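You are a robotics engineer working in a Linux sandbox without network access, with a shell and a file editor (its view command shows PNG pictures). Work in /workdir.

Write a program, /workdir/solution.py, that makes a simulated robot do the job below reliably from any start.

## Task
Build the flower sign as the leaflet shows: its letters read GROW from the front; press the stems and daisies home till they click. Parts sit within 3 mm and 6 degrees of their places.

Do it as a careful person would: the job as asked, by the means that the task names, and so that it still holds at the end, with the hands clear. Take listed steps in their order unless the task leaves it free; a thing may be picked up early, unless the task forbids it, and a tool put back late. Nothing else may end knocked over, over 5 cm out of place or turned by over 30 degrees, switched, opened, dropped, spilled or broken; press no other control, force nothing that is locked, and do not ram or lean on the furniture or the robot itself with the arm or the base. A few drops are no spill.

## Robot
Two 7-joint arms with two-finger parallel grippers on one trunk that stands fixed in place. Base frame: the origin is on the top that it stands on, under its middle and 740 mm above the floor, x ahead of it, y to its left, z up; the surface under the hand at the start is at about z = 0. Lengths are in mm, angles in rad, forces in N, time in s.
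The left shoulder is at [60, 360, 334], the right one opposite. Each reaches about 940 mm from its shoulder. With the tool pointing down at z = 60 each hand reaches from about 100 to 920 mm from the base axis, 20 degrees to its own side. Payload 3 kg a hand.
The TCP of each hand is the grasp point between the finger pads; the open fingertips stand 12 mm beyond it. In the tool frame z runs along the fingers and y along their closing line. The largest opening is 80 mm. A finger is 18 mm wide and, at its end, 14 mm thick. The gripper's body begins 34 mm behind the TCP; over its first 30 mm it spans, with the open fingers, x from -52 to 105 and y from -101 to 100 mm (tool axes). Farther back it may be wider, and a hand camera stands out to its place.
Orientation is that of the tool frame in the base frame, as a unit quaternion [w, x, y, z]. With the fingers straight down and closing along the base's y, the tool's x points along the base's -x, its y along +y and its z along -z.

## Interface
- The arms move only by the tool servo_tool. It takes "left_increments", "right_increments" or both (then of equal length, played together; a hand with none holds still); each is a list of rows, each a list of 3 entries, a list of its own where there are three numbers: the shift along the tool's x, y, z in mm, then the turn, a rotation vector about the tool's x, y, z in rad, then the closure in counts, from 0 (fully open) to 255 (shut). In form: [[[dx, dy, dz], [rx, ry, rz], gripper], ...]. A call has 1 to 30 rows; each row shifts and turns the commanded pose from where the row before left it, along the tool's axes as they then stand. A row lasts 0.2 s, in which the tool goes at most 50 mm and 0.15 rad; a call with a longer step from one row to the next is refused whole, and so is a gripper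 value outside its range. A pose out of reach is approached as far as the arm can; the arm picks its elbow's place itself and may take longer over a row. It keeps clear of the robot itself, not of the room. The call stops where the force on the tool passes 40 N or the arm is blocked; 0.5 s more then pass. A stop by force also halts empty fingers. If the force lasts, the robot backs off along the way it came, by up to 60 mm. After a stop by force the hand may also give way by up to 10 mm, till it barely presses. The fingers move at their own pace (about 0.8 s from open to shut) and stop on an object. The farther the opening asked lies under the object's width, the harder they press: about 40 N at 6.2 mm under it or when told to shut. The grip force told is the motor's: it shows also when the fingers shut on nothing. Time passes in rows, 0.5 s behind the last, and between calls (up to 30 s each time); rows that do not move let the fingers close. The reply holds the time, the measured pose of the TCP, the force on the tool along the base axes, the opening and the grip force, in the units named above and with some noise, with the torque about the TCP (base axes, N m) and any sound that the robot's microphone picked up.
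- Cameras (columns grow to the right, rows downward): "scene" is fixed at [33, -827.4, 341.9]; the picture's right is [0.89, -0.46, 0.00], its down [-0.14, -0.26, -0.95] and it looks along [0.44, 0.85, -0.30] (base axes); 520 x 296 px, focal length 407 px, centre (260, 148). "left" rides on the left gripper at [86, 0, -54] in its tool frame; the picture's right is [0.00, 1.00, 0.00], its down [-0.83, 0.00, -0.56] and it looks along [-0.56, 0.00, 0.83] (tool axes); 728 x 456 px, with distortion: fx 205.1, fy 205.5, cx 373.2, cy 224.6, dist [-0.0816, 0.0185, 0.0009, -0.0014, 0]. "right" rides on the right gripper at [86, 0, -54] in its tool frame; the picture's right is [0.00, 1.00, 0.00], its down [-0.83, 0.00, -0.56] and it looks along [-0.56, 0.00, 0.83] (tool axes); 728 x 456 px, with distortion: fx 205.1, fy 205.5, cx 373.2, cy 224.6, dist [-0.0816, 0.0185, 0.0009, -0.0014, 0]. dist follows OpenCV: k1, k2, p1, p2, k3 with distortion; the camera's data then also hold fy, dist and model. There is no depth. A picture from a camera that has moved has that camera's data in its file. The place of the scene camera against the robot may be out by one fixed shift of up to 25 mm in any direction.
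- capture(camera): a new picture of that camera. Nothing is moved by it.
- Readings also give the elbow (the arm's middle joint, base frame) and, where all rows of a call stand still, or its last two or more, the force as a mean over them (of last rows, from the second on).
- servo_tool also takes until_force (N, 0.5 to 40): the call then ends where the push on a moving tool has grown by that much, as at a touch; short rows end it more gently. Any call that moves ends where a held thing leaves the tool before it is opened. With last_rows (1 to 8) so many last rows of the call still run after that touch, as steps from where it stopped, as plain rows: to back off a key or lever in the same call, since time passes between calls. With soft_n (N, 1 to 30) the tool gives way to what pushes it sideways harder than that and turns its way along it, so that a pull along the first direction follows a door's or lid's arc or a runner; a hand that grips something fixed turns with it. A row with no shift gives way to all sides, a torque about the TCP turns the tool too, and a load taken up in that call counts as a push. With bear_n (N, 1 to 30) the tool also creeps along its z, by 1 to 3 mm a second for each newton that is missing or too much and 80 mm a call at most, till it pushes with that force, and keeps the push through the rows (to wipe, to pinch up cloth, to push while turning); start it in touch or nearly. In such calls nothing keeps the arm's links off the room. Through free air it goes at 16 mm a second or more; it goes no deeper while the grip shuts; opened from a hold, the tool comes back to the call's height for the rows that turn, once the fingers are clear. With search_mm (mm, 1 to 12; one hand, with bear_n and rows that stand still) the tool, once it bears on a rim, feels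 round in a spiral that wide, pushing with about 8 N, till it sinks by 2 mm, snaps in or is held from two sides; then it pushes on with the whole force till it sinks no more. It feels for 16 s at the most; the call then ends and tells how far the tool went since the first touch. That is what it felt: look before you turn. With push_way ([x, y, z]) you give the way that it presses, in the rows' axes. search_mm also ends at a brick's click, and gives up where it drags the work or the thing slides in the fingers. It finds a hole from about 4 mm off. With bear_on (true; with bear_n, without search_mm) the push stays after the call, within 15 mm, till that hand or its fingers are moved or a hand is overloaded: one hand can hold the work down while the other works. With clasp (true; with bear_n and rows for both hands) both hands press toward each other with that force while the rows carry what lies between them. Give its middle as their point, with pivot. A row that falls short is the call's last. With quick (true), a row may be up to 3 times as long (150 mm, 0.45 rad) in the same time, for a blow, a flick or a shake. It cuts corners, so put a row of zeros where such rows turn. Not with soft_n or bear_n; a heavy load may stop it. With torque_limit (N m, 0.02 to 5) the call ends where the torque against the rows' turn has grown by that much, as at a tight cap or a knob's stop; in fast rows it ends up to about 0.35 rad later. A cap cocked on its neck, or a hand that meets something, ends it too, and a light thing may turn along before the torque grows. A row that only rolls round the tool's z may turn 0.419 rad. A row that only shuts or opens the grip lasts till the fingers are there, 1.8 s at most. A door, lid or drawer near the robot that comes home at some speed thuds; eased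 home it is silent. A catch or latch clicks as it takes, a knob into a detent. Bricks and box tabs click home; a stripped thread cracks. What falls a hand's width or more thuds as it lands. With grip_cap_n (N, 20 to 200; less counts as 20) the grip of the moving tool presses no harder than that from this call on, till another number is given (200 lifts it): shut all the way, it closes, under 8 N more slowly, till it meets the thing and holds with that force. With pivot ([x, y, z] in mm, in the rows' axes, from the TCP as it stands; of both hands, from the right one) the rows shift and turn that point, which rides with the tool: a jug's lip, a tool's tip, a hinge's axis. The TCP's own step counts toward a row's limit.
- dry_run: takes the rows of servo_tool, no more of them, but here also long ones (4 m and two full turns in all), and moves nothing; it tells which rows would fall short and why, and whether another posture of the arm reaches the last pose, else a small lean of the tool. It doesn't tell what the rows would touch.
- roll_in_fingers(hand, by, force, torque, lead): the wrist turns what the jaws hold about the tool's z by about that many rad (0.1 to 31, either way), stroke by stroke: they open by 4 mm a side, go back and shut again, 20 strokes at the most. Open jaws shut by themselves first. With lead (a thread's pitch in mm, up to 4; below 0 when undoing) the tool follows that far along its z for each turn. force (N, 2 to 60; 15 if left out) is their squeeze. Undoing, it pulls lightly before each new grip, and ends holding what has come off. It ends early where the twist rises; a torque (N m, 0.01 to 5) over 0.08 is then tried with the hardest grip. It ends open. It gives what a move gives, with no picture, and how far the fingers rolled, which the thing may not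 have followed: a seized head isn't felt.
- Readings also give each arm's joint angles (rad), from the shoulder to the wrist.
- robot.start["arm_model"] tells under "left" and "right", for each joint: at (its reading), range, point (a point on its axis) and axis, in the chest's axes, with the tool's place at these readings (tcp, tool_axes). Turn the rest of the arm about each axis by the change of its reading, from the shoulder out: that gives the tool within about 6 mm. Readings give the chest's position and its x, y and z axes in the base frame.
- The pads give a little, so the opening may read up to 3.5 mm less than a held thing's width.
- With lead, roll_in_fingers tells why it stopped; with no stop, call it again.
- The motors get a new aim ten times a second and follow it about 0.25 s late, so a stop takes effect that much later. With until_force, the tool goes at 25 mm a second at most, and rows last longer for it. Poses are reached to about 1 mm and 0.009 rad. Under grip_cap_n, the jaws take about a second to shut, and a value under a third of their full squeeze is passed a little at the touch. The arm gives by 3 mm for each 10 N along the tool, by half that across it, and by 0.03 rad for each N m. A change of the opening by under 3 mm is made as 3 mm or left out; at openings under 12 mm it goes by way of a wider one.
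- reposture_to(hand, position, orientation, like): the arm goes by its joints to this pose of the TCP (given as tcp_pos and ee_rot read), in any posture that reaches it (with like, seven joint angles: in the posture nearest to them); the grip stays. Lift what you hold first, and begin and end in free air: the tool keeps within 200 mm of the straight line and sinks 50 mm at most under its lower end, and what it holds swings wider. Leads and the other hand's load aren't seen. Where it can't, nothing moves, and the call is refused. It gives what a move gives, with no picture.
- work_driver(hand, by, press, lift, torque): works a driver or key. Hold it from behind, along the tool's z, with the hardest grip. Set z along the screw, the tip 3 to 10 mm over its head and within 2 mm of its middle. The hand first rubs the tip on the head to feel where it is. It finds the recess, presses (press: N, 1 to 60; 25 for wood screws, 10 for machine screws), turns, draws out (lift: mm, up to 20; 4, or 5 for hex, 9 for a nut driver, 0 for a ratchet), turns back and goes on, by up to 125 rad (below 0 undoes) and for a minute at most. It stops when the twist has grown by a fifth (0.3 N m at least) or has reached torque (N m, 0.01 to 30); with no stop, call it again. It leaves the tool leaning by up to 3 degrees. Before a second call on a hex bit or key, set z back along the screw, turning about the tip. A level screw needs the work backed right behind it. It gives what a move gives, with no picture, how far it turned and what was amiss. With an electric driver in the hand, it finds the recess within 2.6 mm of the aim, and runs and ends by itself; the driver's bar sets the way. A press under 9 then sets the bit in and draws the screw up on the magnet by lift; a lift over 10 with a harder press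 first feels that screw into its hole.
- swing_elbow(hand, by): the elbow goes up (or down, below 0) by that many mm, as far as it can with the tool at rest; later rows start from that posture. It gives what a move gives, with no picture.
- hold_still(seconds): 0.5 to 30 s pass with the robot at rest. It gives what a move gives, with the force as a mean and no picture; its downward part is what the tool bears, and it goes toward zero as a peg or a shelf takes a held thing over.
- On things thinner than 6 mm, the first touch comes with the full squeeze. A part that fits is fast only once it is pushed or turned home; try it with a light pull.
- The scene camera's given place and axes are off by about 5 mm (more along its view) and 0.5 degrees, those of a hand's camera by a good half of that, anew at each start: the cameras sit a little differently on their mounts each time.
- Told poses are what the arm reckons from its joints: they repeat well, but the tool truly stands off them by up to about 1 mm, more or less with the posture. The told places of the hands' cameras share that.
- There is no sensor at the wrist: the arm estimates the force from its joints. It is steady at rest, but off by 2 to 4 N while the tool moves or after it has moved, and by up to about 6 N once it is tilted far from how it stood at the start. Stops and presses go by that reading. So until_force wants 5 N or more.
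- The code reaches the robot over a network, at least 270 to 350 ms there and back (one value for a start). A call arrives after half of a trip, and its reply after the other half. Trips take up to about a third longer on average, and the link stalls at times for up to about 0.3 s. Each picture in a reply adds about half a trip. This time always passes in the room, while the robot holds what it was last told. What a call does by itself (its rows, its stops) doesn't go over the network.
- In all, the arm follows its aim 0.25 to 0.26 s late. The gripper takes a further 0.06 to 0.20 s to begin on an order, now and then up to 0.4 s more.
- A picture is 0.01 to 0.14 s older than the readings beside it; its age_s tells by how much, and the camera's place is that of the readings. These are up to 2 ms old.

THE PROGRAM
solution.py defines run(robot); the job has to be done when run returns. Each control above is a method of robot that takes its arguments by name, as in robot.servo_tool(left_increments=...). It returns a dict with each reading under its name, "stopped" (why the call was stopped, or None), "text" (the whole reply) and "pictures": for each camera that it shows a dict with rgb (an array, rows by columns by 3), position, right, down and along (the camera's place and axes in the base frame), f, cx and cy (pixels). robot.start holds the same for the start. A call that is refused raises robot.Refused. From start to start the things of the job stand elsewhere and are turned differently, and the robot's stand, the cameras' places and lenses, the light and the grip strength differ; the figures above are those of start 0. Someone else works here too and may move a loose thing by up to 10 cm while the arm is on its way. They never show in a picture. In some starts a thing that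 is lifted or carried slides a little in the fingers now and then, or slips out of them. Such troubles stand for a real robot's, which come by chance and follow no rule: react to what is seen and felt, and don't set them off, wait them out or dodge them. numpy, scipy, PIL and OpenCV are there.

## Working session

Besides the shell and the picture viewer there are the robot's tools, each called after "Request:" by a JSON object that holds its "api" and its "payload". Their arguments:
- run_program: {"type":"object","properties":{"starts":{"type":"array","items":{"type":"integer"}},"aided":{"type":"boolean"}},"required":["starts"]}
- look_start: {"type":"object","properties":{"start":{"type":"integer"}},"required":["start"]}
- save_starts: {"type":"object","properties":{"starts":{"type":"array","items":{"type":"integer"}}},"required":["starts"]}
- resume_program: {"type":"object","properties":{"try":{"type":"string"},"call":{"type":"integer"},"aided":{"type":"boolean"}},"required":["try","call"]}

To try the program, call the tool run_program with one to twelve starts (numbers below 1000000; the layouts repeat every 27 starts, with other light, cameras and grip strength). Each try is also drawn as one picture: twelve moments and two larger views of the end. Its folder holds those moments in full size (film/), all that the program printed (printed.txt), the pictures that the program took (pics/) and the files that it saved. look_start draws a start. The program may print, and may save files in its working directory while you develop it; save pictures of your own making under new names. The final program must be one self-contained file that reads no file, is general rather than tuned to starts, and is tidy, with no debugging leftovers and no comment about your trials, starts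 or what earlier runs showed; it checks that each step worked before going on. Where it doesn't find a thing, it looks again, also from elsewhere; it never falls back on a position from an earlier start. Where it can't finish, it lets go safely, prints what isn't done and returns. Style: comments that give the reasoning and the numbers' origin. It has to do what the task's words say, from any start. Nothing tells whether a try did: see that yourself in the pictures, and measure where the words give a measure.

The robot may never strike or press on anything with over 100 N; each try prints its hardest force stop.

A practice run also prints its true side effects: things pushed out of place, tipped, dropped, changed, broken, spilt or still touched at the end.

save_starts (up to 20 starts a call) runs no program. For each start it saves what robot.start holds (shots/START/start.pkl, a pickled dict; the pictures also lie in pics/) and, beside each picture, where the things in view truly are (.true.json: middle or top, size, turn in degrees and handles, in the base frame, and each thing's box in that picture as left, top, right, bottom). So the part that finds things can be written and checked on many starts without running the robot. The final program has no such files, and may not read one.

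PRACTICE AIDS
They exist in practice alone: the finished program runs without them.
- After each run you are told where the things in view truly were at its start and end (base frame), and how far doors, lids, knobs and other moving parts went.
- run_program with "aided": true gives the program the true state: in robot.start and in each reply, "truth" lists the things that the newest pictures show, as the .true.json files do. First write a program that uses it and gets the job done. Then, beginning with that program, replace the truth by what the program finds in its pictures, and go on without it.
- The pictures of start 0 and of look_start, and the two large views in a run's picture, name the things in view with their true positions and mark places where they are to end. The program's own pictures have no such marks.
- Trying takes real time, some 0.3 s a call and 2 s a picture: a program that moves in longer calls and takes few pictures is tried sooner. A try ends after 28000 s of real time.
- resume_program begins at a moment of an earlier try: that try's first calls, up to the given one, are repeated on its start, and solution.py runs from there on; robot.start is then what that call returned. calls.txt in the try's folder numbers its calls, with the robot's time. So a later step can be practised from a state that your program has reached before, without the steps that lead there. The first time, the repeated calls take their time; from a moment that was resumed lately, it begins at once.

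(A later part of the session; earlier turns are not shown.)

```bash
cd /workdir; cat src/10_poses.py src/20_kinematics.py src/30_room.py
```

```text
import contextlib
import functools
import itertools
from collections import namedtuple

import cv2
import numpy as np
from scipy.optimize import least_squares
from scipy.sparse.csgraph import dijkstra
from scipy.spatial.transform import Rotation

SIDES = ("left", "right")
OTHER = {"left": "right", "right": "left"}


class Trouble(Exception):
    """A step did not work; its text says what was seen or felt."""


# --------------------------------------------------------------------------------------------
# Poses are 4 x 4 matrices, in mm and rad.
# --------------------------------------------------------------------------------------------

X, Y, Z = np.eye(3)
DOWN = np.diag([-1.0, 1.0, -1.0, 1.0])  # fingers straight down, closing along y


def shift(x=0.0, y=0.0, z=0.0):
    pose = np.eye(4)
    pose[:3, 3] = x, y, z
    return pose


def turn(vector):
    pose = np.eye(4)
    pose[:3, :3] = cv2.Rodrigues(np.asarray(vector, float))[0]
    return pose


def spins(count):
    return np.array([turn(2 * np.pi * i / count * Z) for i in range(count)])


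def inv(pose):
    return np.linalg.inv(pose)


def apply(pose, points):
    return np.asarray(points, float) @ pose[:3, :3].T + pose[:3, 3]


def turn_vector(pose):
    return Rotation.from_matrix(pose[..., :3, :3]).as_rotvec()


def heading(pose):
    return np.arctan2(pose[1, 0], pose[0, 0])


def on_table(x, y, yaw, z=0.0):
    return shift(x, y, z) @ turn(yaw * Z)


def dot(a, b):
    return np.einsum("...i,...i", a, b)


def norm(vectors):
    return np.sqrt(dot(vectors, vectors))


def unit(vectors):
    return vectors / np.maximum(norm(vectors), 1e-9)[..., None]


def between(a, b, part):
    """The pose that far along the straight way from a to b."""
    pose = a @ turn(part * turn_vector(inv(a) @ b))
    pose[:3, 3] = a[:3, 3] + part * (b[:3, 3] - a[:3, 3])
    return pose


def apart(a, b):
    """Distance and angle between two poses."""
    return norm(a[:3, 3] - b[:3, 3]), norm(turn_vector(inv(a) @ b))


def nearest(poses, pose):
    """That of the poses which is turned the least against the pose."""
    return poses[np.argmin(norm(turn_vector(inv(pose) @ poses)))]


# --------------------------------------------------------------------------------------------
# Kinematics. The joint axes in robot.start["arm_model"] are those of a Franka arm; these are its
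# link lengths as modified Denavit-Hartenberg rows (a, d, sine of the twist).
# --------------------------------------------------------------------------------------------

LINKS = [(0, 334, 0), (0, 0, -1), (0, 316, 1), (82.5, 0, 1), (-82.5, 384, -1), (0, 0, 1), (88, 0, 1)]
TOOL = shift(z=207) @ np.diag([-1.0, -1.0, 1.0, 1.0])
FOOT = {"left": shift(60, 360), "right": shift(60, -360)}
# Link angle = reading * SIGN + ZERO.
SIGN = {"left": np.array([-1.0, 1, -1, -1, -1, -1, -1]), "right": np.array([1.0, 1, 1, -1, 1, -1, 1])}
ZERO = np.array([0, 0, 0, 0, 0, np.pi, 0])
LOWEST = np.array([-2.862, -1.728, -2.862, 0.105, -2.862, -0.576, -3.648])
HIGHEST = np.array([2.862, 1.728, 2.862, 3.037, 2.862, 3.124, 2.077])
ROLLS = np.linspace(LOWEST[6] + 0.1, HIGHEST[6] - 0.1, 64)  # the spare freedom, in 5 degree steps


def link_frames(side, postures):
    """For each posture the frames of the foot, of the seven links and of the tool."""
    angles = np.atleast_2d(postures) * SIGN[side] + ZERO
    frames = np.empty((len(angles), 9, 4, 4))
    frames[:, 0] = FOOT[side]
    for i, (a, d, twist) in enumerate(LINKS):
        joint = np.tile(np.eye(4), (len(angles), 1, 1))
        joint[:, 0, 0] = joint[:, 1, 1] = np.cos(angles[:, i])
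        joint[:, 1, 0] = np.sin(angles[:, i])
        joint[:, 0, 1] = -joint[:, 1, 0]
        flat = 1 - abs(twist)
        link = np.array([[1, 0, 0, a], [0, flat, -twist, -twist * d], [0, twist, flat, flat * d], [0, 0, 0, 1]])
        frames[:, i + 1] = frames[:, i] @ link @ joint
    frames[:, 8] = frames[:, 7] @ TOOL
    return frames


def tool_pose(side, posture):
    return link_frames(side, posture)[0, 8]


def joint_room(postures):
    return np.minimum(postures - LOWEST, HIGHEST - postures)


def postures_for(side, poses):
    """All postures that reach the tool poses, and for each the number of its pose.

    With the last joint given, the wrist's middle is known; its distance from the shoulder gives
    the elbow's angle, and the wrist and the shoulder then have two solutions each.
    """
    flange = inv(FOOT[side] @ shift(z=LINKS[0][1])) @ np.asarray(poses) @ inv(TOOL)
    number = np.repeat(np.arange(len(flange)), len(ROLLS))
    t7 = np.tile(ROLLS * SIGN[side][6], len(flange))[:, None]
    x7, y7, z7, origin = np.moveaxis(flange[number, :3], 2, 0)
    x6, y6 = np.cos(t7) * x7 - np.sin(t7) * y7, -z7
    wrist = origin - 88 * x6
    upper, fore = np.hypot(316, 82.5), np.hypot(384, 82.5)
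    found = []
    with np.errstate(invalid="ignore", divide="ignore"):
        t4 = -np.arccos((dot(wrist, wrist) - upper ** 2 - fore ** 2) / (2 * upper * fore))[:, None]
        t4 -= np.arctan(82.5 / 316) + np.arctan(82.5 / 384)
        across = 316 * np.sin(t4) + 82.5 * np.cos(t4) - 82.5  # the wrist in the elbow's axes
        along = 316 * np.cos(t4) - 82.5 * np.sin(t4) + 384
        u, v = dot(wrist, x6)[:, None], dot(wrist, y6)[:, None]
        for wrist_way, shoulder_way in itertools.product((1, -1), repeat=2):
            t6 = np.arctan2(u, v) + wrist_way * np.arccos(along / np.hypot(u, v))
            x5, z5 = np.cos(t6) * x6 - np.sin(t6) * y6, np.sin(t6) * x6 + np.cos(t6) * y6
            x4 = (wrist - along * z5) / across
            t5 = np.arctan2(-dot(x5, np.cross(x4, z5)), dot(x5, x4))
            x3, z3 = np.cos(t4) * x4 - np.sin(t4) * z5, np.sin(t4) * x4 + np.cos(t4) * z5
            t2 = shoulder_way * np.arccos(z3[:, 2])
            t1 = np.arctan2(shoulder_way * z3[:, 1], shoulder_way * z3[:, 0])
            z2 = np.stack([-np.sin(t1), np.cos(t1), 0 * t1], axis=1)
            t3 = np.arctan2(dot(x3, z2), dot(x3, np.cross(z2, z3)))
            found.append(np.column_stack([t1, t2, t3, t4, t5, t6, t7]))
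        postures = ((np.concatenate(found) - ZERO) * SIGN[side] - LOWEST) % (2 * np.pi) + LOWEST
        good = np.all(joint_room(postures) > 0, axis=1)
    return postures[good], np.tile(number, 4)[good]


def follow(side, postures, poses):
    """Where the joints go when each tool is led to a nearby pose with the least joint motion.

    Returns the postures and whether each got there.
    """
    postures = np.array(postures)
    for _ in range(6):
        frames = link_frames(side, postures)
        tool = frames[:, 8]
        # 200 mm a radian makes turns and shifts count about alike.
        miss = np.hstack([(poses[..., :3, 3] - tool[:, :3, 3]) / 200,
                          turn_vector(poses[..., :3, :3] @ tool[:, :3, :3].transpose(0, 2, 1))])
        axes = frames[:, 1:8, :3, 2] * SIGN[side][:, None]
        rates = np.concatenate([np.cross(axes, tool[:, None, :3, 3] - frames[:, 1:8, :3, 3]) / 200, axes], axis=2)
        pull = np.linalg.solve(rates.transpose(0, 2, 1) @ rates + 1e-3 * np.eye(6), miss[..., None])
        postures += np.clip((rates @ pull)[..., 0], -0.3, 0.3)
    return postures, norm(miss) < 2e-3


# --------------------------------------------------------------------------------------------
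# Clearances. A box is a pose whose axes are as long as its half sides; a ball is (x, y, z, r).
# --------------------------------------------------------------------------------------------

FAR = 40.0  # gaps wider than this are not told apart


def boxes(*spans):
    """Boxes from their spans (x0, x1, y0, y1, z0, z1)."""
    spans = np.reshape(np.array(spans, float), (-1, 3, 2))
    return np.reshape([shift(*s.mean(axis=1)) @ np.diag([*(s[:, 1] - s[:, 0]) / 2, 1]) for s in spans], (-1, 4, 4))


def column(radius, height, count=4):
    """So many boxes that together make an upright prism with twice as many sides."""
    side = radius * np.tan(np.pi / 2 / count)
    return spins(2 * count)[:count] @ boxes((-radius, radius, -side, side, 0, height))


def ball_gaps(balls, solids):
    """Gaps (..., box, ball) between balls (..., ball, 4) and boxes (..., box, 4, 4)."""
    halves = norm(np.swapaxes(solids[..., :3, :3], -1, -2))[..., None, :]
    local = (balls[..., None, :, :3] - solids[..., None, :3, 3]) @ (solids[..., :3, :3] / halves)
    return norm(np.maximum(np.abs(local) - halves, 0)) - balls[..., None, :, 3]


def box_gaps(moving, fixed):
    """For each set of boxes in moving the least gap to the fixed ones, by separating axes."""
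    hulls = np.concatenate([moving[..., :3, 3], norm(norm(moving[..., :3, :3]))[..., None]], axis=-1)
    case, j, i = np.nonzero(ball_gaps(hulls, fixed) < FAR)
    a, b = moving[case, i, :3], fixed[j, :3]
    edges = np.concatenate([a[..., :3], b[..., :3]], axis=2)
    ways = unit(edges.transpose(0, 2, 1))
    axes = unit(np.concatenate([ways, np.cross(ways[:, :3, None], ways[:, None, 3:]).reshape(-1, 9, 3)], axis=1))
    gaps = np.abs(axes @ (a - b)[..., 3:])[..., 0] - np.abs(axes @ edges).sum(axis=2)
    least = np.full(len(moving), FAR)
    np.minimum.at(least, case, np.where(norm(axes) > 0.5, gaps, -np.inf).max(axis=1))
    return least


# The gripper in its tool frame, measured from the other hand's pictures: the body in two steps,
# the small box opposite the camera, the camera and its stalk.
PALM = boxes((-22, 22, -101, 101, -50, -34), (-30, 30, -101, 101, -110, -50), (-52, -28, -16, 16, -82, -46),
             (75, 111, -20, 20, -83, -48), (30, 75, -15, 15, -100, -72))
# Balls that cover the right arm's links, each in its link's frame: (link, x, y, z, r).
LIMBS = np.array([
    (0, 0, 0, 60, 75), (0, -60, 0, 60, 70), (0, 0, 0, 10, 78),
    (1, 0, -80, 0, 55), (1, 0, -30, 0, 60), (1, 0, 0, -60, 57), (1, 0, 0, -120, 57), (1, 0, 0, -170, 57),
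    (2, 0, 0, 30, 60), (2, 0, 0, 80, 55), (2, 0, -60, 20, 57), (2, 0, -120, 0, 57), (2, 0, -170, 0, 57),
    (3, 0, 0, -60, 50), (3, 0, 0, -100, 57), (3, 82, 60, 0, 52), (3, 82, 20, 0, 55),
    (4, 0, 0, 20, 55), (4, 0, 0, 60, 52), (4, -82, 95, 0, 57), (4, -82, 60, 0, 55),
    (5, 0, 55, 0, 55), (5, 0, 75, 0, 50), (5, 0, 0, -220, 57), (5, 0, 50, -180, 50), (5, 0, 80, -140, 30),
    (5, 0, 88, -95, 30), (5, 0, 95, -50, 30),
    (6, 0, 0, 10, 48), (6, 88, 30, 0, 48), (6, 88, -10, 0, 48),
    (7, 0, 0, 70, 44), (7, 0, -40, 70, 25), (7, 0, -70, 70, 22)], float)
LINK = LIMBS[:, 0].astype(int)
# The left arm is the mirror image: that flips z in links 2, 4 and 6, and y in the others.
MIRROR = {"right": 1.0, "left": np.where(np.isin(LINK, (2, 4, 6))[:, None], [1, 1, -1], [1, -1, 1])}
FEET = np.concatenate([FOOT[side] @ boxes((-160, 20, -100, 100, 0, 40), (-130, 0, -75, 75, 40, 125)) for side in SIDES])
# The robot keeps its hands out of a drum round each foot; dry runs show how large it is.
GUARDS = np.concatenate([FOOT[side] @ column(96, 144, 8) for side in SIDES])
# What never moves: the table, and the mast between the arms with its foot, its plate and its
# pole, which leans back by 0.225 rad.
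FIXED = np.concatenate([boxes((-1500, 1500, -1500, 1500, -100, 0), (-125, 73, -26, 26, 92, 107)), column(48, 92),
                        shift(-3, 0, 107) @ turn(-0.225 * Y) @ column(16, 800)])

# Least gaps in mm: robot to itself, links to things, hand to things on its way and at its work.
SELF_GAP, ARM_GAP, TRAVEL_GAP, WORK_GAP = 1.0, 8.0, 16.0, 1.5
# The robot's own guard sets in at 0 to 9 mm by these shapes. So the first two gaps are to be this
# much wider wherever that can be had; where it can't, a dry run has the last word.
SPARE = 8.0


def hand_boxes(opening):
    """The gripper at an opening. A finger is 14 mm thick at its end and 26 mm at its root."""
    y = opening / 2
    fingers = boxes((-10, 10, y, y + 16, -5, 12), (-10, 10, y, y + 26, -34, -5),
                    (-10, 10, -y - 16, -y, -5, 12), (-10, 10, -y - 26, -y, -34, -5))
    return np.concatenate([PALM, fingers])


def limb_balls(side, frames):
    frames = frames[:, LINK]
    middles = (frames[..., :3, :3] @ (LIMBS[:, 1:4] * MIRROR[side])[..., None])[..., 0] + frames[..., :3, 3]
    return np.concatenate([middles, np.broadcast_to(LIMBS[:, 4:], (len(frames), len(LIMBS), 1))], axis=2)


def gaps_between(balls, others):
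    return norm(balls[..., :, None, :3] - others[..., None, :, :3]) - balls[..., :, None, 3] - others[..., None, :, 3]


class Room:
    """What one arm has to keep clear of: the things on the table and the rest of the robot."""

    def __init__(self, side, things, other_posture, other_hand, shunned):
        self.side, self.shunned = side, shunned
        self.things = np.concatenate([FIXED, *things])
        frames = link_frames(OTHER[side], other_posture)
        self.balls = limb_balls(OTHER[side], frames)[0]
        self.solids = frames[0, 8] @ other_hand

    def hand_gap(self, poses, hand):
        """The gap from the hand's boxes to the things, at each tool pose."""
        return box_gaps(np.asarray(poses)[:, None] @ hand, self.things)

    def arm_slack(self, postures, hand):
        """By how much each posture keeps more than the least gaps, that of hand to things aside."""
        frames = link_frames(self.side, postures)
        balls, hand = limb_balls(self.side, frames), frames[:, 8, None] @ hand
        moving = balls[:, LINK >= 2]
        robot = [gaps_between(balls[:, LINK <= 2], balls[:, LINK >= 5]), gaps_between(moving, self.balls),
                 ball_gaps(balls[:, LINK <= 5], hand), ball_gaps(self.balls, hand), ball_gaps(moving, self.solids)]
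        own = np.min([gaps.min(axis=(1, 2)) for gaps in robot] + [box_gaps(hand, np.concatenate([self.solids, GUARDS]))], axis=0)
        return np.minimum(own - SELF_GAP, ball_gaps(moving, self.things).min(axis=(1, 2)) - ARM_GAP)

    def travel_slack(self, postures, hand, extra=0.0):
        poses = link_frames(self.side, postures)[:, 8]
        return np.minimum(self.arm_slack(postures, hand) - SPARE, self.hand_gap(poses, hand) - TRAVEL_GAP - extra)
```

```bash
cd /workdir; cat src/35_shapes.py src/40_kit.py
```

```text
# --------------------------------------------------------------------------------------------
# Shapes, for comparing with pictures. A loft is a row of rings of points, closed at both ends,
# with a colour for the first end, for each span between rings and for the last end.
# --------------------------------------------------------------------------------------------

# Colours as the logs of red / green and blue / green, against grey; read off pictures of the kit.
# Shade and glare move a colour toward grey, so it spreads along that way more than across it.
COLOURS = {"table": (-0.16, 0.22), "blue": (-0.29, 0.28), "green": (-0.37, -0.14), "leaf": (-0.47, -0.42),
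           "pink": (0.37, 0.12), "purple": (0.25, 0.46), "yellow": (0.11, -0.58), "amber": (0.21, -0.82),
           "wood": (0.25, -0.28), "clay": (0.54, -0.30), "white": (0.01, -0.01), "dark": (0.24, -0.10)}
# The pictures blur colour more than brightness: what thin or small patches may be taken for.
BLURS_INTO = {"leaf": {"green": 1.0, "yellow": 0.6}, "amber": {"yellow": 1.0, "wood": 0.6}, "clay": {"dark": 0.4, "pink": 0.3},
               "wood": {"yellow": 0.3, "clay": 0.3}}
COLOUR_NUMBER = {name: i for i, name in enumerate(COLOURS)}
HUES = unit(np.array(list(COLOURS.values()), np.float32))
DEPTHS = norm(np.array(list(COLOURS.values()), np.float32))
SPREAD_ALONG = np.where(np.array(list(COLOURS)) == "table", 0.05, 0.06 + 0.1 * DEPTHS).astype(np.float32)
SPREAD_ACROSS = np.where(np.isin(list(COLOURS), ("table", "blue")), 0.03, 0.045 + 0.03 * DEPTHS).astype(np.float32)
PROBES = 100


def loft(rings, *colours):
    return np.array(rings, float), list(colours) if len(colours) > 1 else list(colours) * (len(rings) + 1)


def moved(pose, body):
    return apply(pose, body[0]), body[1]


def lathe(profile, *colours, sides=32):
    """A round body from points (r, z)."""
    return loft([(spins(sides) @ [r, 0, z, 1])[:, :3] for r, z in profile], *colours)


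def block(x0, x1, y0, y1, z0, z1, *colours):
    return loft([[(x0, y0, z), (x1, y0, z), (x1, y1, z), (x0, y1, z)] for z in (z0, z1)], *colours)


def stroke(sections, colour):
    """A letter's stroke from its sections, each an outer and an inner point (x, z, x, z)."""
    y = LETTER_DEPTH / 2
    return loft([[(a, -y, b), (a, y, b), (c, y, d), (c, -y, d)] for a, b, c, d in sections], colour)


def bend(x, z, first, last):
    """Sections round a corner, from and to so many degrees: 20 mm outer radius, 16 mm of stroke."""
    return [(x + 20 * np.cos(a), z + 20 * np.sin(a), x + 4 * np.cos(a), z + 4 * np.sin(a))
            for a in np.radians(np.linspace(first, last, 7))]


class Shape:
    """Triangles, points along the edges that may show as lines, and probes spread over the skin.

    On an angular shape the light also brings out sharp edges between faces of one colour.
    """

    def __init__(self, *lofts, angular=False):
        self.angular = angular
        corners, faces, colours = [], [], []
        for rings, names in lofts:
            number = len(corners) + np.arange(rings[..., 0].size).reshape(rings.shape[:2])
            beside = np.roll(number, -1, axis=1)
            spans = [np.column_stack([np.full(len(number[0]) - 2, number[0, 0]), number[0, 2:], number[0, 1:-1]])]
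            spans += [np.concatenate([np.column_stack([a, b, d]), np.column_stack([a, d, c])])
                      for a, b, c, d in zip(number, beside, number[1:], beside[1:])]
            spans += [(spans[0] + number[-1, 0] - number[0, 0])[:, ::-1]]
            corners += list(rings.reshape(-1, 3))
            inside_out = np.linalg.det(np.array(corners)[np.concatenate(spans)]).sum() < 0
            for span, name in zip(spans, names):
                faces += list(span[:, ::-1] if inside_out else span)
                colours += [COLOUR_NUMBER[name]] * len(span)
        corners, faces = np.array(corners), np.array(faces)
        self.triangles = corners[faces]
        self.colours = np.array(colours)
        areas = np.cross(self.triangles[:, 1] - self.triangles[:, 0], self.triangles[:, 2] - self.triangles[:, 0]) / 2
        self.normals = unit(areas)
        self.middle = (corners.min(axis=0) + corners.max(axis=0)) / 2
        self.radius = norm(corners - self.middle).max()

        sides = np.sort(np.stack([faces, np.roll(faces, 1, axis=1)], axis=2).reshape(-1, 2), axis=1)
        order = np.lexsort(sides.T)
        ends, pairs = corners[sides[order[::2]]], order.reshape(-1, 2) // 3
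        bent = (dot(*self.normals[pairs.T]) < 0.999) | np.not_equal(*self.colours[pairs.T])
        ends, pairs = ends[bent], pairs[bent]
        counts = np.ceil(norm(ends[:, 1] - ends[:, 0]) / max(1.0, self.radius / 100) + 1e-6).astype(int)
        self.line_faces = np.repeat(pairs, counts, axis=0)
        self.line_steps = np.repeat((ends[:, 1] - ends[:, 0]) / counts[:, None], counts, axis=0)
        along = np.concatenate([np.arange(count) + 0.5 for count in counts])[:, None]
        self.line_points = np.repeat(ends[:, 0], counts, axis=0) + along * self.line_steps

        share = np.cumsum(norm(areas))
        self.probe_faces = np.searchsorted(share, (np.arange(PROBES) + 0.5) / PROBES * share[-1])
        mix = np.random.default_rng(0).dirichlet(np.ones(3), PROBES)
        self.probes = (mix[:, None] @ self.triangles[self.probe_faces])[:, 0]

    def differ(self, a, b):
        """Whether the faces of these numbers look different."""
        return (self.colours[a] != self.colours[b]) | (self.angular & (dot(self.normals[a], self.normals[b]) < 0.6))

    def first_hits(self, eye, rays):
        """For each unit ray from the eye the face that it meets first (-1: none) and how far off."""
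        facing = np.nonzero(dot(self.normals, eye - self.triangles[:, 0]) > 0)[0]
        spokes = (self.triangles[facing] - eye).astype(np.float32)
        walls = np.cross(spokes, np.roll(spokes, 1, axis=1))
        rays = rays.astype(np.float32)
        inside = (rays @ walls[:, 0].T >= 0) & (rays @ walls[:, 1].T >= 0) & (rays @ walls[:, 2].T >= 0)
        ray, face = np.nonzero(inside)
        normals = self.normals[facing[face]]
        far = dot(spokes[face, 0], normals) / np.minimum(dot(rays[ray], normals), -1e-9)
        order = np.argsort(-far)  # so that the nearest is written last
        hits, ranges = np.full(len(rays), -1), np.full(len(rays), np.inf)
        hits[ray[order]], ranges[ray[order]] = facing[face[order]], far[order]
        return hits, ranges


# --------------------------------------------------------------------------------------------
# The kit, measured from calibrated pictures. Every frame has z up and its origin at the bottom
# middle (of a letter's body, not its tenons). On plinth and letters x runs the way GROW reads.
# --------------------------------------------------------------------------------------------

PLINTH_TOP = 28.0
STEM_FOOT = 13.0  # height of the floor of a stem's hole
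STEM_RADIUS, TIP_RADIUS, TIP_LENGTH = 4.0, 3.0, 8.0
TENON = 11.0
LETTER_HEIGHT, LETTER_DEPTH = 75.0, 18.0
POT_HEIGHT = 28.0
HOLDER_TOP, HOLDER_PLATE = 21.0, 8.0  # the heights at which letters and stems stand in their holders

# A grasp: the tool's pose in the part's frame, the part's width there, and how awkward it is.
Grasp = namedtuple("Grasp", "pose width cost")


def grasps_at(point, width, leans, cost=0.0, spin=0.0, short=0.0):
    """Grasps from above that close along y and lean by so many degrees, the camera's side up.

    Where a part lies on the table the TCP stops short of the point, for the fingertips' sake.
    """
    return [Grasp(shift(*point) @ turn(spin * Z) @ turn(np.radians(lean) * Y) @ DOWN @ shift(z=-short), width, cost)
            for lean in leans]


def grasps_lying(point, width, depth, spins_of_hand=(0.0,)):
    """Grasps for a part that lies on its side, with the point that deep over what it lies on.

    The fingers come square to it or tilted, and their corners (12 mm on, 10 aside) keep 2 mm clear.
    Those that lean toward the part's top are best for standing it up again.
    """
    grasps = []
    for tilt, way, spin in itertools.product((-45, -35, -20, 0, 20, 40), (1, -1), spins_of_hand):
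        short = 12 + 10 * np.tan(np.radians(abs(tilt))) - (depth - 2) / np.cos(np.radians(tilt))
        grasps += grasps_at(point, width, [way * (90 + tilt)], 1.2 + tilt / 90 + 0.4 * (way < 0), spin, max(short, 0))
    return grasps


class Thing:
    """Something on the table, with the boxes that hold it and its pose once that is known.

    Its twins are turns that change its looks only in the details; its rests are the ways it can
    stand or lie, each free to be shifted and turned on the table.
    """

    def __init__(self, name, solids, shape, twins=spins(1)):
        self.name, self.solids, self.shape, self.twins = name, solids, shape, twins
        self.rests = [np.eye(4)]
        self.pose = None
        self.last_pose = None  # while it is lost from sight

    def middle(self):
        return apply(self.last_pose if self.pose is None else self.pose, self.shape.middle)

    def lose(self):
        if self.pose is not None:
            self.last_pose, self.pose = self.pose, None

    def tipped(self, *turns):
        """Rests on the table after these turns, each given in degrees."""
        poses = [turn(np.radians(degrees)) for degrees in turns]
        return [shift(z=-apply(pose, self.shape.triangles)[..., 2].min()) @ pose for pose in poses]


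class Part(Thing):
    """A thing to fit. Its seat is its place in the plinth's frame; spins leave it looking the same."""

    def __init__(self, name, kind, solids, shape, seat, grasps, spin_count, entry):
        super().__init__(name, solids, shape)
        self.kind, self.seat, self.grasps, self.spins = kind, seat, grasps, spins(spin_count)
        self.odd_grasps = []  # more grasps, for when it has fallen over
        self.lays = []  # ways to lay it on the table from which it can be stood up
        self.entry = entry  # how far over its seat the part first meets what it goes into or onto
        self.clicks = kind in ("stem", "daisy")
        self.fitted = False
        self.inspected = False  # whether it was seen from near and from two sides since it was found

    def is_upright(self):
        return self.pose[2, 2] > np.cos(0.15)

    def levelled(self, pose):
        """A round part that is tipped, spun so that its y axis is level for the fingers."""
        if self.kind == "letter" or abs(pose[2, 2]) > np.cos(0.15):
            return pose
        return pose @ turn(np.arctan2(pose[2, 1], pose[2, 0]) * Z)


# For each letter: its middle on the plinth, its half width, its colour, its tenons' middles and
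# half length, and its strokes.
RING = bend(9, 55, 0, 90) + bend(-9, 55, 90, 180) + bend(-9, 20, 180, 270) + bend(9, 20, 270, 360)
LETTERS = {
    "G": (-108.0, 29.0, "green", [0], 10, [[(29, 51, 13, 51)] + RING + [(29, 42, 13, 42)], [(0, 27, 0, 42), (14, 27, 14, 42)]]),
    "R": (-40.5, 27.5, "pink", [-19.5, 19.5], 6,
          [[(-27.5, 0, -12, 0), (-27.5, 75, -12, 75)], [(27.5, 0, 10, 0), (15, 31, -3, 31)],
           [(-13, 75, -13, 59)] + bend(7.5, 55, 90, 0) + bend(7.5, 47, 0, -90) + [(-13, 27, -13, 43)]]),
    "O": (28.0, 29.0, "yellow", [0], 10, [RING + RING[:1]]),
    "W": (103.0, 37.5, "blue", [-17, 17], 6,
          [np.array(sections) * [way, 1, way, 1] for way in (1, -1)
           for sections in ([(25, 0, 9, 0), (37.5, 75, 22, 75)], [(25, 0, 9, 0), (8.5, 52, -8.5, 52)])])}


def letter(name):
    x, half_width, colour, tenons, half_tenon, strokes = LETTERS[name]
    symmetric = name in "OW"
    # The pads lie on its faces at the top or at a shoulder, or else on its narrow sides, which
    # lets the hand lean the other way and takes a letter that lies flat.
    top, shoulder = (46, (29, 0, 65)) if name == "W" else (66, (19, 0, 60))
    facings, grasps = np.array([0] if symmetric else [0, np.pi]), []
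    for spin in facings:
        grasps += grasps_at((0, 0, top), LETTER_DEPTH, (0, 12, -12, 24, -24, 35, -35, 45, 55), 0.0, spin)
        grasps += grasps_at(apply(turn(spin * Z), shoulder), LETTER_DEPTH, (0, 15, 30, 45, 60, 75, 90), 0.4, spin)
        grasps += grasps_at(apply(turn((spin + np.pi) * Z), shoulder), LETTER_DEPTH, (0, -15, -30, -45), 0.4, spin)
        if name != "W":
            grasps += grasps_at((0, 0, 50), 2 * half_width, (0, 15, -15, 30, -30, 45, 55), 0.8, spin + np.pi / 2)
    shape = Shape(*[stroke(sections, colour) for sections in strokes],
                  *[block(t - half_tenon, t + half_tenon, -4.5, 4.5, -TENON, 0, "wood") for t in tenons], angular=True)
    solids = boxes((-half_width, half_width, -9, 9, -TENON, LETTER_HEIGHT))
    part = Part(name, "letter", solids, shape, shift(x, 0, PLINTH_TOP), grasps, 2 if symmetric else 1, TENON)
    part.twins = spins(1 if symmetric else 2)
    part.lays = part.tipped(90 * X, -90 * X)
    part.rests = [shift(z=HOLDER_TOP)] + part.lays + part.tipped(90 * Y, -90 * Y, 180 * X)
    for z in {"R": (6, 42, 56), "W": (12, 27, 42, 54)}.get(name, (20, 32, 44, 56)):  # where both sides bear on the pads
        width = 53 + z / 3 if name == "W" else 2 * half_width
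        part.odd_grasps += grasps_lying((0, 0, z), width, LETTER_DEPTH / 2, facings + np.pi / 2)
    return part


def stem(name, x, length):
    # 20 mm under the top the pads are on the green part, and the palm is 14 mm over the tip.
    grasps = grasps_at((0, 0, length - 20), 2 * STEM_RADIUS, range(-30, 61, 15))
    neck = length - TIP_LENGTH
    shape = Shape(lathe([(STEM_RADIUS, 0), (STEM_RADIUS, neck), (TIP_RADIUS, neck), (TIP_RADIUS, length)],
                        "leaf", "leaf", "leaf", "wood", "wood", sides=16))
    part = Part(name, "stem", boxes((-4, 4, -4, 4, 0, length)), shape, shift(x, 0, STEM_FOOT), grasps, 24,
                PLINTH_TOP - STEM_FOOT)
    part.length = length
    part.lays = part.tipped(90 * X)
    part.rests = [shift(z=HOLDER_PLATE)] + part.lays
    for z in np.linspace(length - 20, 20, 4):
        part.odd_grasps += grasps_lying((0, 0, z), 2 * STEM_RADIUS, STEM_RADIUS)
    return part


def pot(name, on):
    # Only a hand that leans well over gets past the stem on the way down.
    grasps = grasps_at((0, 0, 25), 35.0, (-30, -15, 0, 15, 30)) + grasps_at((0, 0, 24), 35.0, (38, 45, 52, 60, 68, 76), short=6)
    shape = Shape(lathe([(11.5, 0), (15.3, 19), (17.2, 19), (17.5, POT_HEIGHT), (15, POT_HEIGHT), (5, POT_HEIGHT)],
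                        "clay", "clay", "clay", "clay", "clay", "dark", "dark"))
    part = Part(name, "pot", boxes((-17, 17, -17, 17, 0, POT_HEIGHT)), shape, shift(on.seat[0, 3], 0, PLINTH_TOP), grasps,
                48, STEM_FOOT + on.length - PLINTH_TOP)
    part.lays = part.tipped(78 * X)
    part.rests += part.lays + part.tipped(180 * X)
    part.odd_grasps = grasps_lying((0, 0, 23), 35.0, 12) + grasps_at((0, 0, 14), 35.0, (128, 140, 180, -150), 1.5, short=6)
    return part


def daisy(colour, on):
    grasps = grasps_at((0, 0, 15), 46.0, (0,)) + grasps_at((0, 0, 17), 46.0, (-15, 15, 30, 45))
    petal = lathe([(1.8, 4), (3.9, 10), (4.9, 15), (3.8, 19.9), (0.9, 23.4)], colour, sides=8)
    petal = moved(shift(z=14.1) @ np.diag([1, 1, 0.9, 1]) @ turn(np.pi / 2 * Y), petal)
    shape = Shape(lathe([(6.3, 0), (6.3, 11)], "leaf", sides=12), lathe([(6.1, 16.6), (4.9, 17.8), (2.4, 18.6)], "amber", sides=16),
                  *[moved(spin, petal) for spin in spins(10)])
    part = Part(colour + " daisy", "daisy", boxes((-22, 22, -22, 22, 0, 18.5)), shape,
                on.seat @ shift(z=on.length - TIP_LENGTH), grasps, 40, TIP_LENGTH)
    part.twins = spins(30)[:3]
    part.rests += part.tipped(38 * X, 180 * X)
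    # One that lies on its face is taken by its cup, and let go on its rim so that it tips back onto the cup.
    part.lays = [shift(z=up) @ lay for up in (0, 12, 24) for lay in part.tipped(38 * X, 55 * X, 70 * X)]
    part.odd_grasps = grasps_at((0, 0, 15), 46.0, (-60, -45, -30, 60, 75, 90), 1.0, short=4)
    for lean in (130, 145, 160, 180, -160, -148):
        part.odd_grasps += grasps_at((0, 0, 3), 12.6, [lean], 1.5, short=12 + (10 * abs(np.sin(np.radians(lean))) - 6) / -np.cos(np.radians(lean)))
    return part


def plinth():
    top = PLINTH_TOP
    slots = [block(x + t - half - 0.5, x + t + half + 0.5, -4.85, 4.85, top, top + 0.02, "dark")
             for x, _, _, tenons, half, _ in LETTERS.values() for t in tenons]
    holes = [moved(shift(x), lathe([(4.3, top), (4.3, top + 0.02)], "dark", sides=16)) for x in (-175, 175)]
    span = (-205, 205, -45, 45, 0, top)
    return Thing("plinth", boxes(span), Shape(block(*span, "wood"), *slots, *holes, angular=True), spins(2))


def letter_holder():
    """A board with two grooves for the tenons."""
    span = (-90, 90, -55, 55, 0, HOLDER_TOP)
    grooves = [block(-88, 88, y - 5.3, y + 5.3, HOLDER_TOP, HOLDER_TOP + 0.02, "dark") for y in (-35, 35)]
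    return Thing("letter holder", boxes(span), Shape(block(*span, "wood"), *grooves, angular=True))


def flower_holder():
    """A plate with a bar that has holes for the stems, and two pegs."""
    spans = [(-75, 75, -55, 25, 0, HOLDER_PLATE), (-75, 75, 25, 55, 0, 28),
             (-44.5, -39.5, -30.5, -25.5, 8, 28), (39.5, 44.5, -30.5, -25.5, 8, 28)]
    return Thing("flower holder", boxes(*spans), Shape(*[block(*span, "wood") for span in spans], angular=True), spins(2))


def leaflet():
    """Its board rises at 60 degrees to 265 mm; its stand is 40 mm deep behind that."""
    board = shift(y=-97) @ turn(np.radians(60) * X)
    solids = np.concatenate([board @ boxes((-210, 210, 0, 306, -30, 0)), boxes((-210, 210, 56, 97, 0, 265))])
    return Thing("leaflet", solids, Shape(moved(board, block(-210, 210, 0, 306, -2, 0, "white"))))


class Kit:
    def __init__(self):
        self.plinth, self.leaflet = plinth(), leaflet()
        self.letter_holder, self.flower_holder = letter_holder(), flower_holder()
        self.letters = [letter(name) for name in LETTERS]
        self.stems = [stem("long stem", -175.0, 133.0), stem("short stem", 175.0, 98.0)]
        self.pots = [pot("pot for the long stem", self.stems[0]), pot("pot for the short stem", self.stems[1])]
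        self.daisies = [daisy("white", self.stems[0]), daisy("purple", self.stems[1])]
        self.steps = [self.letters, self.stems, self.pots, self.daisies]  # in the leaflet's order
        self.parts = sum(self.steps, [])
        self.things = [self.plinth, self.letter_holder, self.flower_holder, self.leaflet] + self.parts

    def solids(self, but=()):
        return [thing.pose @ thing.solids for thing in self.things if thing.pose is not None and thing not in but]
```

```bash
cd /workdir; cat src/50_reach.py src/60_arm.py
```

```text
# --------------------------------------------------------------------------------------------
# Choosing postures and the ways between them.
# --------------------------------------------------------------------------------------------

JOINT_MARGIN = 0.05  # rad kept from a joint's end
# A station: the tool's pose at the work, and the free pose and posture from which it goes there.
Station = namedtuple("Station", "cost choice work hover posture")


def posture_cost(side, postures):
    """Low for joints well inside their ranges and an elbow that is up."""
    cramped = np.maximum(0, 1 - joint_room(postures) / 0.45) ** 2
    elbow = link_frames(side, postures)[:, 4, 2, 3]
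    # With the wrist bent past straight the joints run fast, and getting there takes long.
    bent_back = np.clip((0.25 - postures[:, 5]) / 0.25, 0, 1)
    return cramped.sum(axis=1) + np.maximum(0, 600 - elbow) / 400 + 0.4 * bent_back


def best_station(room, works, hovers, costs, hand, load, now):
    """The best of several straight ways from a hover pose to a work pose, or None.

    The hand's gaps to the things are the caller's business. Postures are tried in the order of
    their cost, a few at a time, as checking one takes far longer than finding it.
    """
    if not len(works):
        return None
    for station in room.shunned:
        near = (norm(works[:, :3, 3] - station.work[:3, 3]) < 15) & (norm(turn_vector(inv(station.work) @ works)) < 0.18)
        costs = costs + 1.2 * near
    postures, choice = postures_for(room.side, works)
    cost = costs[choice] + posture_cost(room.side, postures) + 0.04 * norm(postures - now)
    order = np.argsort(cost)
    order = order[joint_room(postures[order]).min(axis=1) > JOINT_MARGIN]
    best = None
    for batch in np.split(order, [n for n in (12, 48, 150, 400, 800, 1600) if n < len(order)]):
        if not len(batch) or best is not None and cost[batch[0]] > best.cost - 0.1:
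            break
        slack = room.arm_slack(postures[batch], hand)
        batch, slack = batch[slack > 0], slack[slack > 0]
        way, cramp = postures[batch], 0 * slack
        for part in (0.5, 1.0):
            if not len(batch):
                break
            way, arrived = follow(room.side, way, (1 - part) * works[choice[batch]] + part * hovers[choice[batch]])
            slack = np.minimum(slack, room.arm_slack(way, np.concatenate([hand, load])))
            cramp = np.maximum(cramp, posture_cost(room.side, way) - posture_cost(room.side, postures[batch]))
            keep = arrived & (slack > 0) & (joint_room(way).min(axis=1) > JOINT_MARGIN)
            batch, way, slack, cramp = batch[keep], way[keep], slack[keep], cramp[keep]
        if len(batch):
            total = cost[batch] + cramp + np.interp(slack, (0, SPARE, SPARE + 20), (4, 1, 0))
            total += sum(np.exp(-(norm(way - station.posture) / 0.5) ** 2) for station in room.shunned)
            i = np.argmin(total)
            if best is None or total[i] < best.cost:
                k = choice[batch[i]]
                best = Station(total[i], k, works[k], hovers[k], way[i])
    return best


READY = np.array([0, -0.3, 0, 1.8, 0, 1.6, 0])  # the hand points down, half a metre over the table
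SWEEP = np.array([750, 750, 550, 550, 280, 330, 130.0])  # about how many mm the hand goes for a radian of each joint


class WayFinder:
    """Finds postures, joined by straight lines in the joints, that lead from start to goal.

    As things may have been moved, the hand keeps over a height between its ends, and gives
    things a berth that grows with the distance from the ends. Tight ends are put up with.
    """

    def __init__(self, room, start, goal, hand, height, berth):
        self.room, self.hand, self.height, self.berth = room, hand, height, berth
        self.ends = np.array([start, goal])
        self.tools = link_frames(room.side, self.ends)[:, 8]
        self.slack = room.travel_slack(self.ends, hand)

    def underside(self, poses):
        solids = poses[:, None] @ self.hand
        return np.min(solids[..., 2, 3] - np.abs(solids[..., 2, :3]).sum(axis=-1), axis=1)

    def is_clear(self, postures):
        poses = link_frames(self.room.side, postures)[:, 8]
        ramps = self.underside(self.tools) + norm(poses[:, None, :2, 3] - self.tools[:, :2, 3]) - 25
        extra = np.minimum(0.15 * norm((postures[:, None] - self.ends) * SWEEP).min(axis=1), self.berth)
        free = self.room.travel_slack(postures, self.hand, extra) > min(0.0, self.slack.min() - 1)
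        return free & (self.underside(poses) > np.minimum(ramps.min(axis=1), self.height))

    def reach(self, a, b):
        """How far it is clear from one posture toward another: b itself if all the way."""
        line = np.linspace(a, b, int(norm((b - a) * SWEEP) / 16) + 2)
        for first in range(1, len(line), 20):
            clear = self.is_clear(line[first:first + 20])
            if not clear.all():
                return line[max(first + np.argmin(clear) - 2, 0)]
        return b

    def shortest_through(self, nodes):
        """The shortest way is checked leg by leg, and blocked legs are struck out till one is left."""
        nodes = np.concatenate([self.ends, nodes[self.is_clear(nodes) & (joint_room(nodes).min(axis=1) > 0)]])
        lengths, clear = norm((nodes[:, None] - nodes) * SWEEP) + 150, set()  # each stop counts as 150 mm
        while (came_from := dijkstra(lengths, indices=1, return_predecessors=True)[1])[0] >= 0:
            way = [0]
            while way[-1] != 1:
                way.append(came_from[way[-1]])
            for i, j in zip(way, way[1:]):
                if (i, j) not in clear and not np.array_equal(self.reach(nodes[i], nodes[j]), nodes[j]):
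                    lengths[i, j] = lengths[j, i] = 0
                    break
                clear |= {(i, j), (j, i)}
            else:
                return nodes[way]
        return None

    def grow_trees(self, count):
        """Grows a tree of legs from each end, toward random aims and the other tree, till they meet."""
        random, trees = np.random.default_rng(0), [[[end]] for end in self.ends]
        for _ in range(count):
            trees.reverse()
            aim = trees[0][random.integers(len(trees[0]))][-1] + random.choice([0.3, 0.8]) * random.normal(size=7)
            aim = np.clip(aim, LOWEST + 0.1, HIGHEST - 0.1)
            for tree in trees:
                branch = tree[np.argmin(norm((np.array([branch[-1] for branch in tree]) - aim) * SWEEP))]
                aim = self.reach(branch[-1], aim)
                tree.append(branch + [aim])
            if np.array_equal(trees[0][-1][-1], aim):
                return np.array(trees[0][-1][1:-1] + trees[1][-1][1:])
        return None

    def way(self, effort):
        """The way, or None. Most lead by the ends lifted straight up, or unfolded toward READY."""
        if self.slack[1] < -SPARE - 2:
            return None
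        lifted = [follow(self.room.side, self.ends, shift(z=up) @ self.tools)[0] for up in (70, 160, 260)]
        unfolded = [self.ends + part * (READY - self.ends) * [0, 1, 0, 1, 0, 1, 0] for part in (0.5, 1.0)]
        nodes = np.concatenate(lifted + unfolded + [[READY]])
        way = self.shortest_through(nodes)
        grown = self.grow_trees(effort) if way is None else None
        return way if grown is None else self.shortest_through(np.concatenate([nodes, grown]))


def short_legs(side, a, b):
    """Splits a leg till the tool stays well within what reposture_to allows (200 mm aside, 50 down)."""
    track = link_frames(side, np.linspace(a, b, 15))[:, 8][:, :3, 3]
    aside = norm(track - np.linspace(track[0], track[-1], 15)).max()
    if aside < 150 and track[:, 2].min() > min(track[0, 2], track[-1, 2]) - 35:
        return [b]
    return short_legs(side, a, (a + b) / 2) + short_legs(side, (a + b) / 2, b)


# --------------------------------------------------------------------------------------------
# One arm: its readings and its moves.
# --------------------------------------------------------------------------------------------

class Arm:
    def __init__(self, robot, side):
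        self.robot, self.side = robot, side
        self.closure = 0
        self.part = None  # what the fingers hold
        self.hold = None  # its pose in the tool frame
        self.way_out = None  # while it is down at work: the opening and the height with which it came
        self.clicked = False  # whether a click was heard since the part was taken
        self.read(robot.start)
        picture = robot.start["pictures"][side]
        axes = np.column_stack([picture["right"], picture["down"], picture["along"]])
        self.mount = inv(self.pose) @ shift(*picture["position"]) @ turn(Rotation.from_matrix(axes).as_rotvec())
        self.camera_error = np.eye(4)  # from where the camera is told to sit to where it sits
        self.cast = np.array([0.08, -0.06])  # the chroma of grey in its pictures

    def read(self, reply):
        w, x, y, z = reply[self.side + "_ee_rot"]
        self.pose = shift(*reply[self.side + "_tcp_pos"]) @ turn(Rotation.from_quat([x, y, z, w]).as_rotvec())
        self.posture = np.array(reply[self.side + "_joint angles"], float)
        self.opening = reply[self.side + "_grip_width"]
        self.clicked |= any(sound in str(reply.get("heard")) for sound in ("snap", "click"))
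        if self.part is not None and (self.opening < 3 or "left the tool" in str(reply["stopped"])):
            part = self.give_up_part()
            part.lose()
            raise Trouble(f"the {part.name} slipped out of the fingers")
        return reply

    def give_up_part(self):
        part, self.part = self.part, None
        part.pose = self.pose @ self.hold
        return part

    def boxes(self):
        load = [] if self.part is None else [self.hold @ self.part.solids]
        return np.concatenate([hand_boxes(self.opening)] + load)

    def rows(self, poses, step=40.0):
        """Rows for straight moves through the poses, from where the tool is measured to be."""
        rows, here = [], self.pose
        for pose in poses:
            distance, angle = apart(here, pose)
            count = int(max(distance / step, angle / 0.12)) + 1
            for part in 1 / np.arange(count, 0, -1):
                there = between(here, pose, part)
                change = inv(here) @ there
                rows.append([change[:3, 3].tolist(), turn_vector(change).tolist(), self.closure])
                here = there
        return rows

    def still(self, count):
        return [[[0.0] * 3, [0.0] * 3, self.closure]] * count

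    def play(self, rows, **options):
        for first in range(0, len(rows), 30):
            reply = self.read(self.robot.servo_tool(**{self.side + "_increments": rows[first:first + 30]}, **options))
            if reply["stopped"]:
                break
        return reply

    def move(self, *poses, step=40.0, **options):
        return self.play(self.rows(poses, step), **options)

    def glide(self, *poses):
        """Straight moves near things that should touch nothing."""
        stopped = self.move(*poses, step=20, until_force=12)["stopped"]
        distance, angle = apart(self.pose, poses[-1])
        if stopped or distance > 3 or angle > 0.04:
            raise Trouble(f"the {self.side} hand ended {distance:.0f} mm from its aim ({stopped or 'with no stop'})")

    def can_move(self, *poses):
        rows = self.rows(poses, 15.0)
        reply = self.robot.dry_run(**{self.side + "_increments": rows if len(rows) <= 30 else self.rows(poses)})
        return not any("fall short" in key for key in reply)

    def grip(self, opening):
        closure = int(round(255 * (1 - min(opening, 80) / 80)))
        if closure != self.closure:
            self.closure = closure
            self.play(self.still(1))

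    def back_out(self):
        """Rises straight to where it came from, slowly at first; empty fingers open before that."""
        if self.way_out is not None:
            opening, height = self.way_out
            if self.part is None:
                self.grip(opening)
            rise = height - self.pose[2, 3]
            self.move(*[shift(z=up) @ self.pose for up in (4, 12, 24) if up < rise], shift(z=rise) @ self.pose, step=25)
            self.way_out = None

    def reposture(self, posture, halvings=3):
        """Goes straight in the joints. A leg that the robot refuses is halved, and at last servoed."""
        pose = tool_pose(self.side, posture)
        x, y, z, w = Rotation.from_matrix(pose[:3, :3]).as_quat()
        try:
            reply = self.read(self.robot.reposture_to(hand=self.side, position=pose[:3, 3].tolist(),
                                                      orientation=[w, x, y, z], like=posture.tolist()))
        except self.robot.Refused as refusal:
            if halvings:
                self.reposture((self.posture + posture) / 2, halvings - 1)
                return self.reposture(posture, halvings - 1)
            if not self.can_move(pose):
                raise Trouble(f"the {self.side} arm's move was refused: {refusal}")
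            reply = self.move(pose, step=20)
        if reply["stopped"]:
            raise Trouble(f"the {self.side} arm was stopped on its way: {reply['stopped']}")
```

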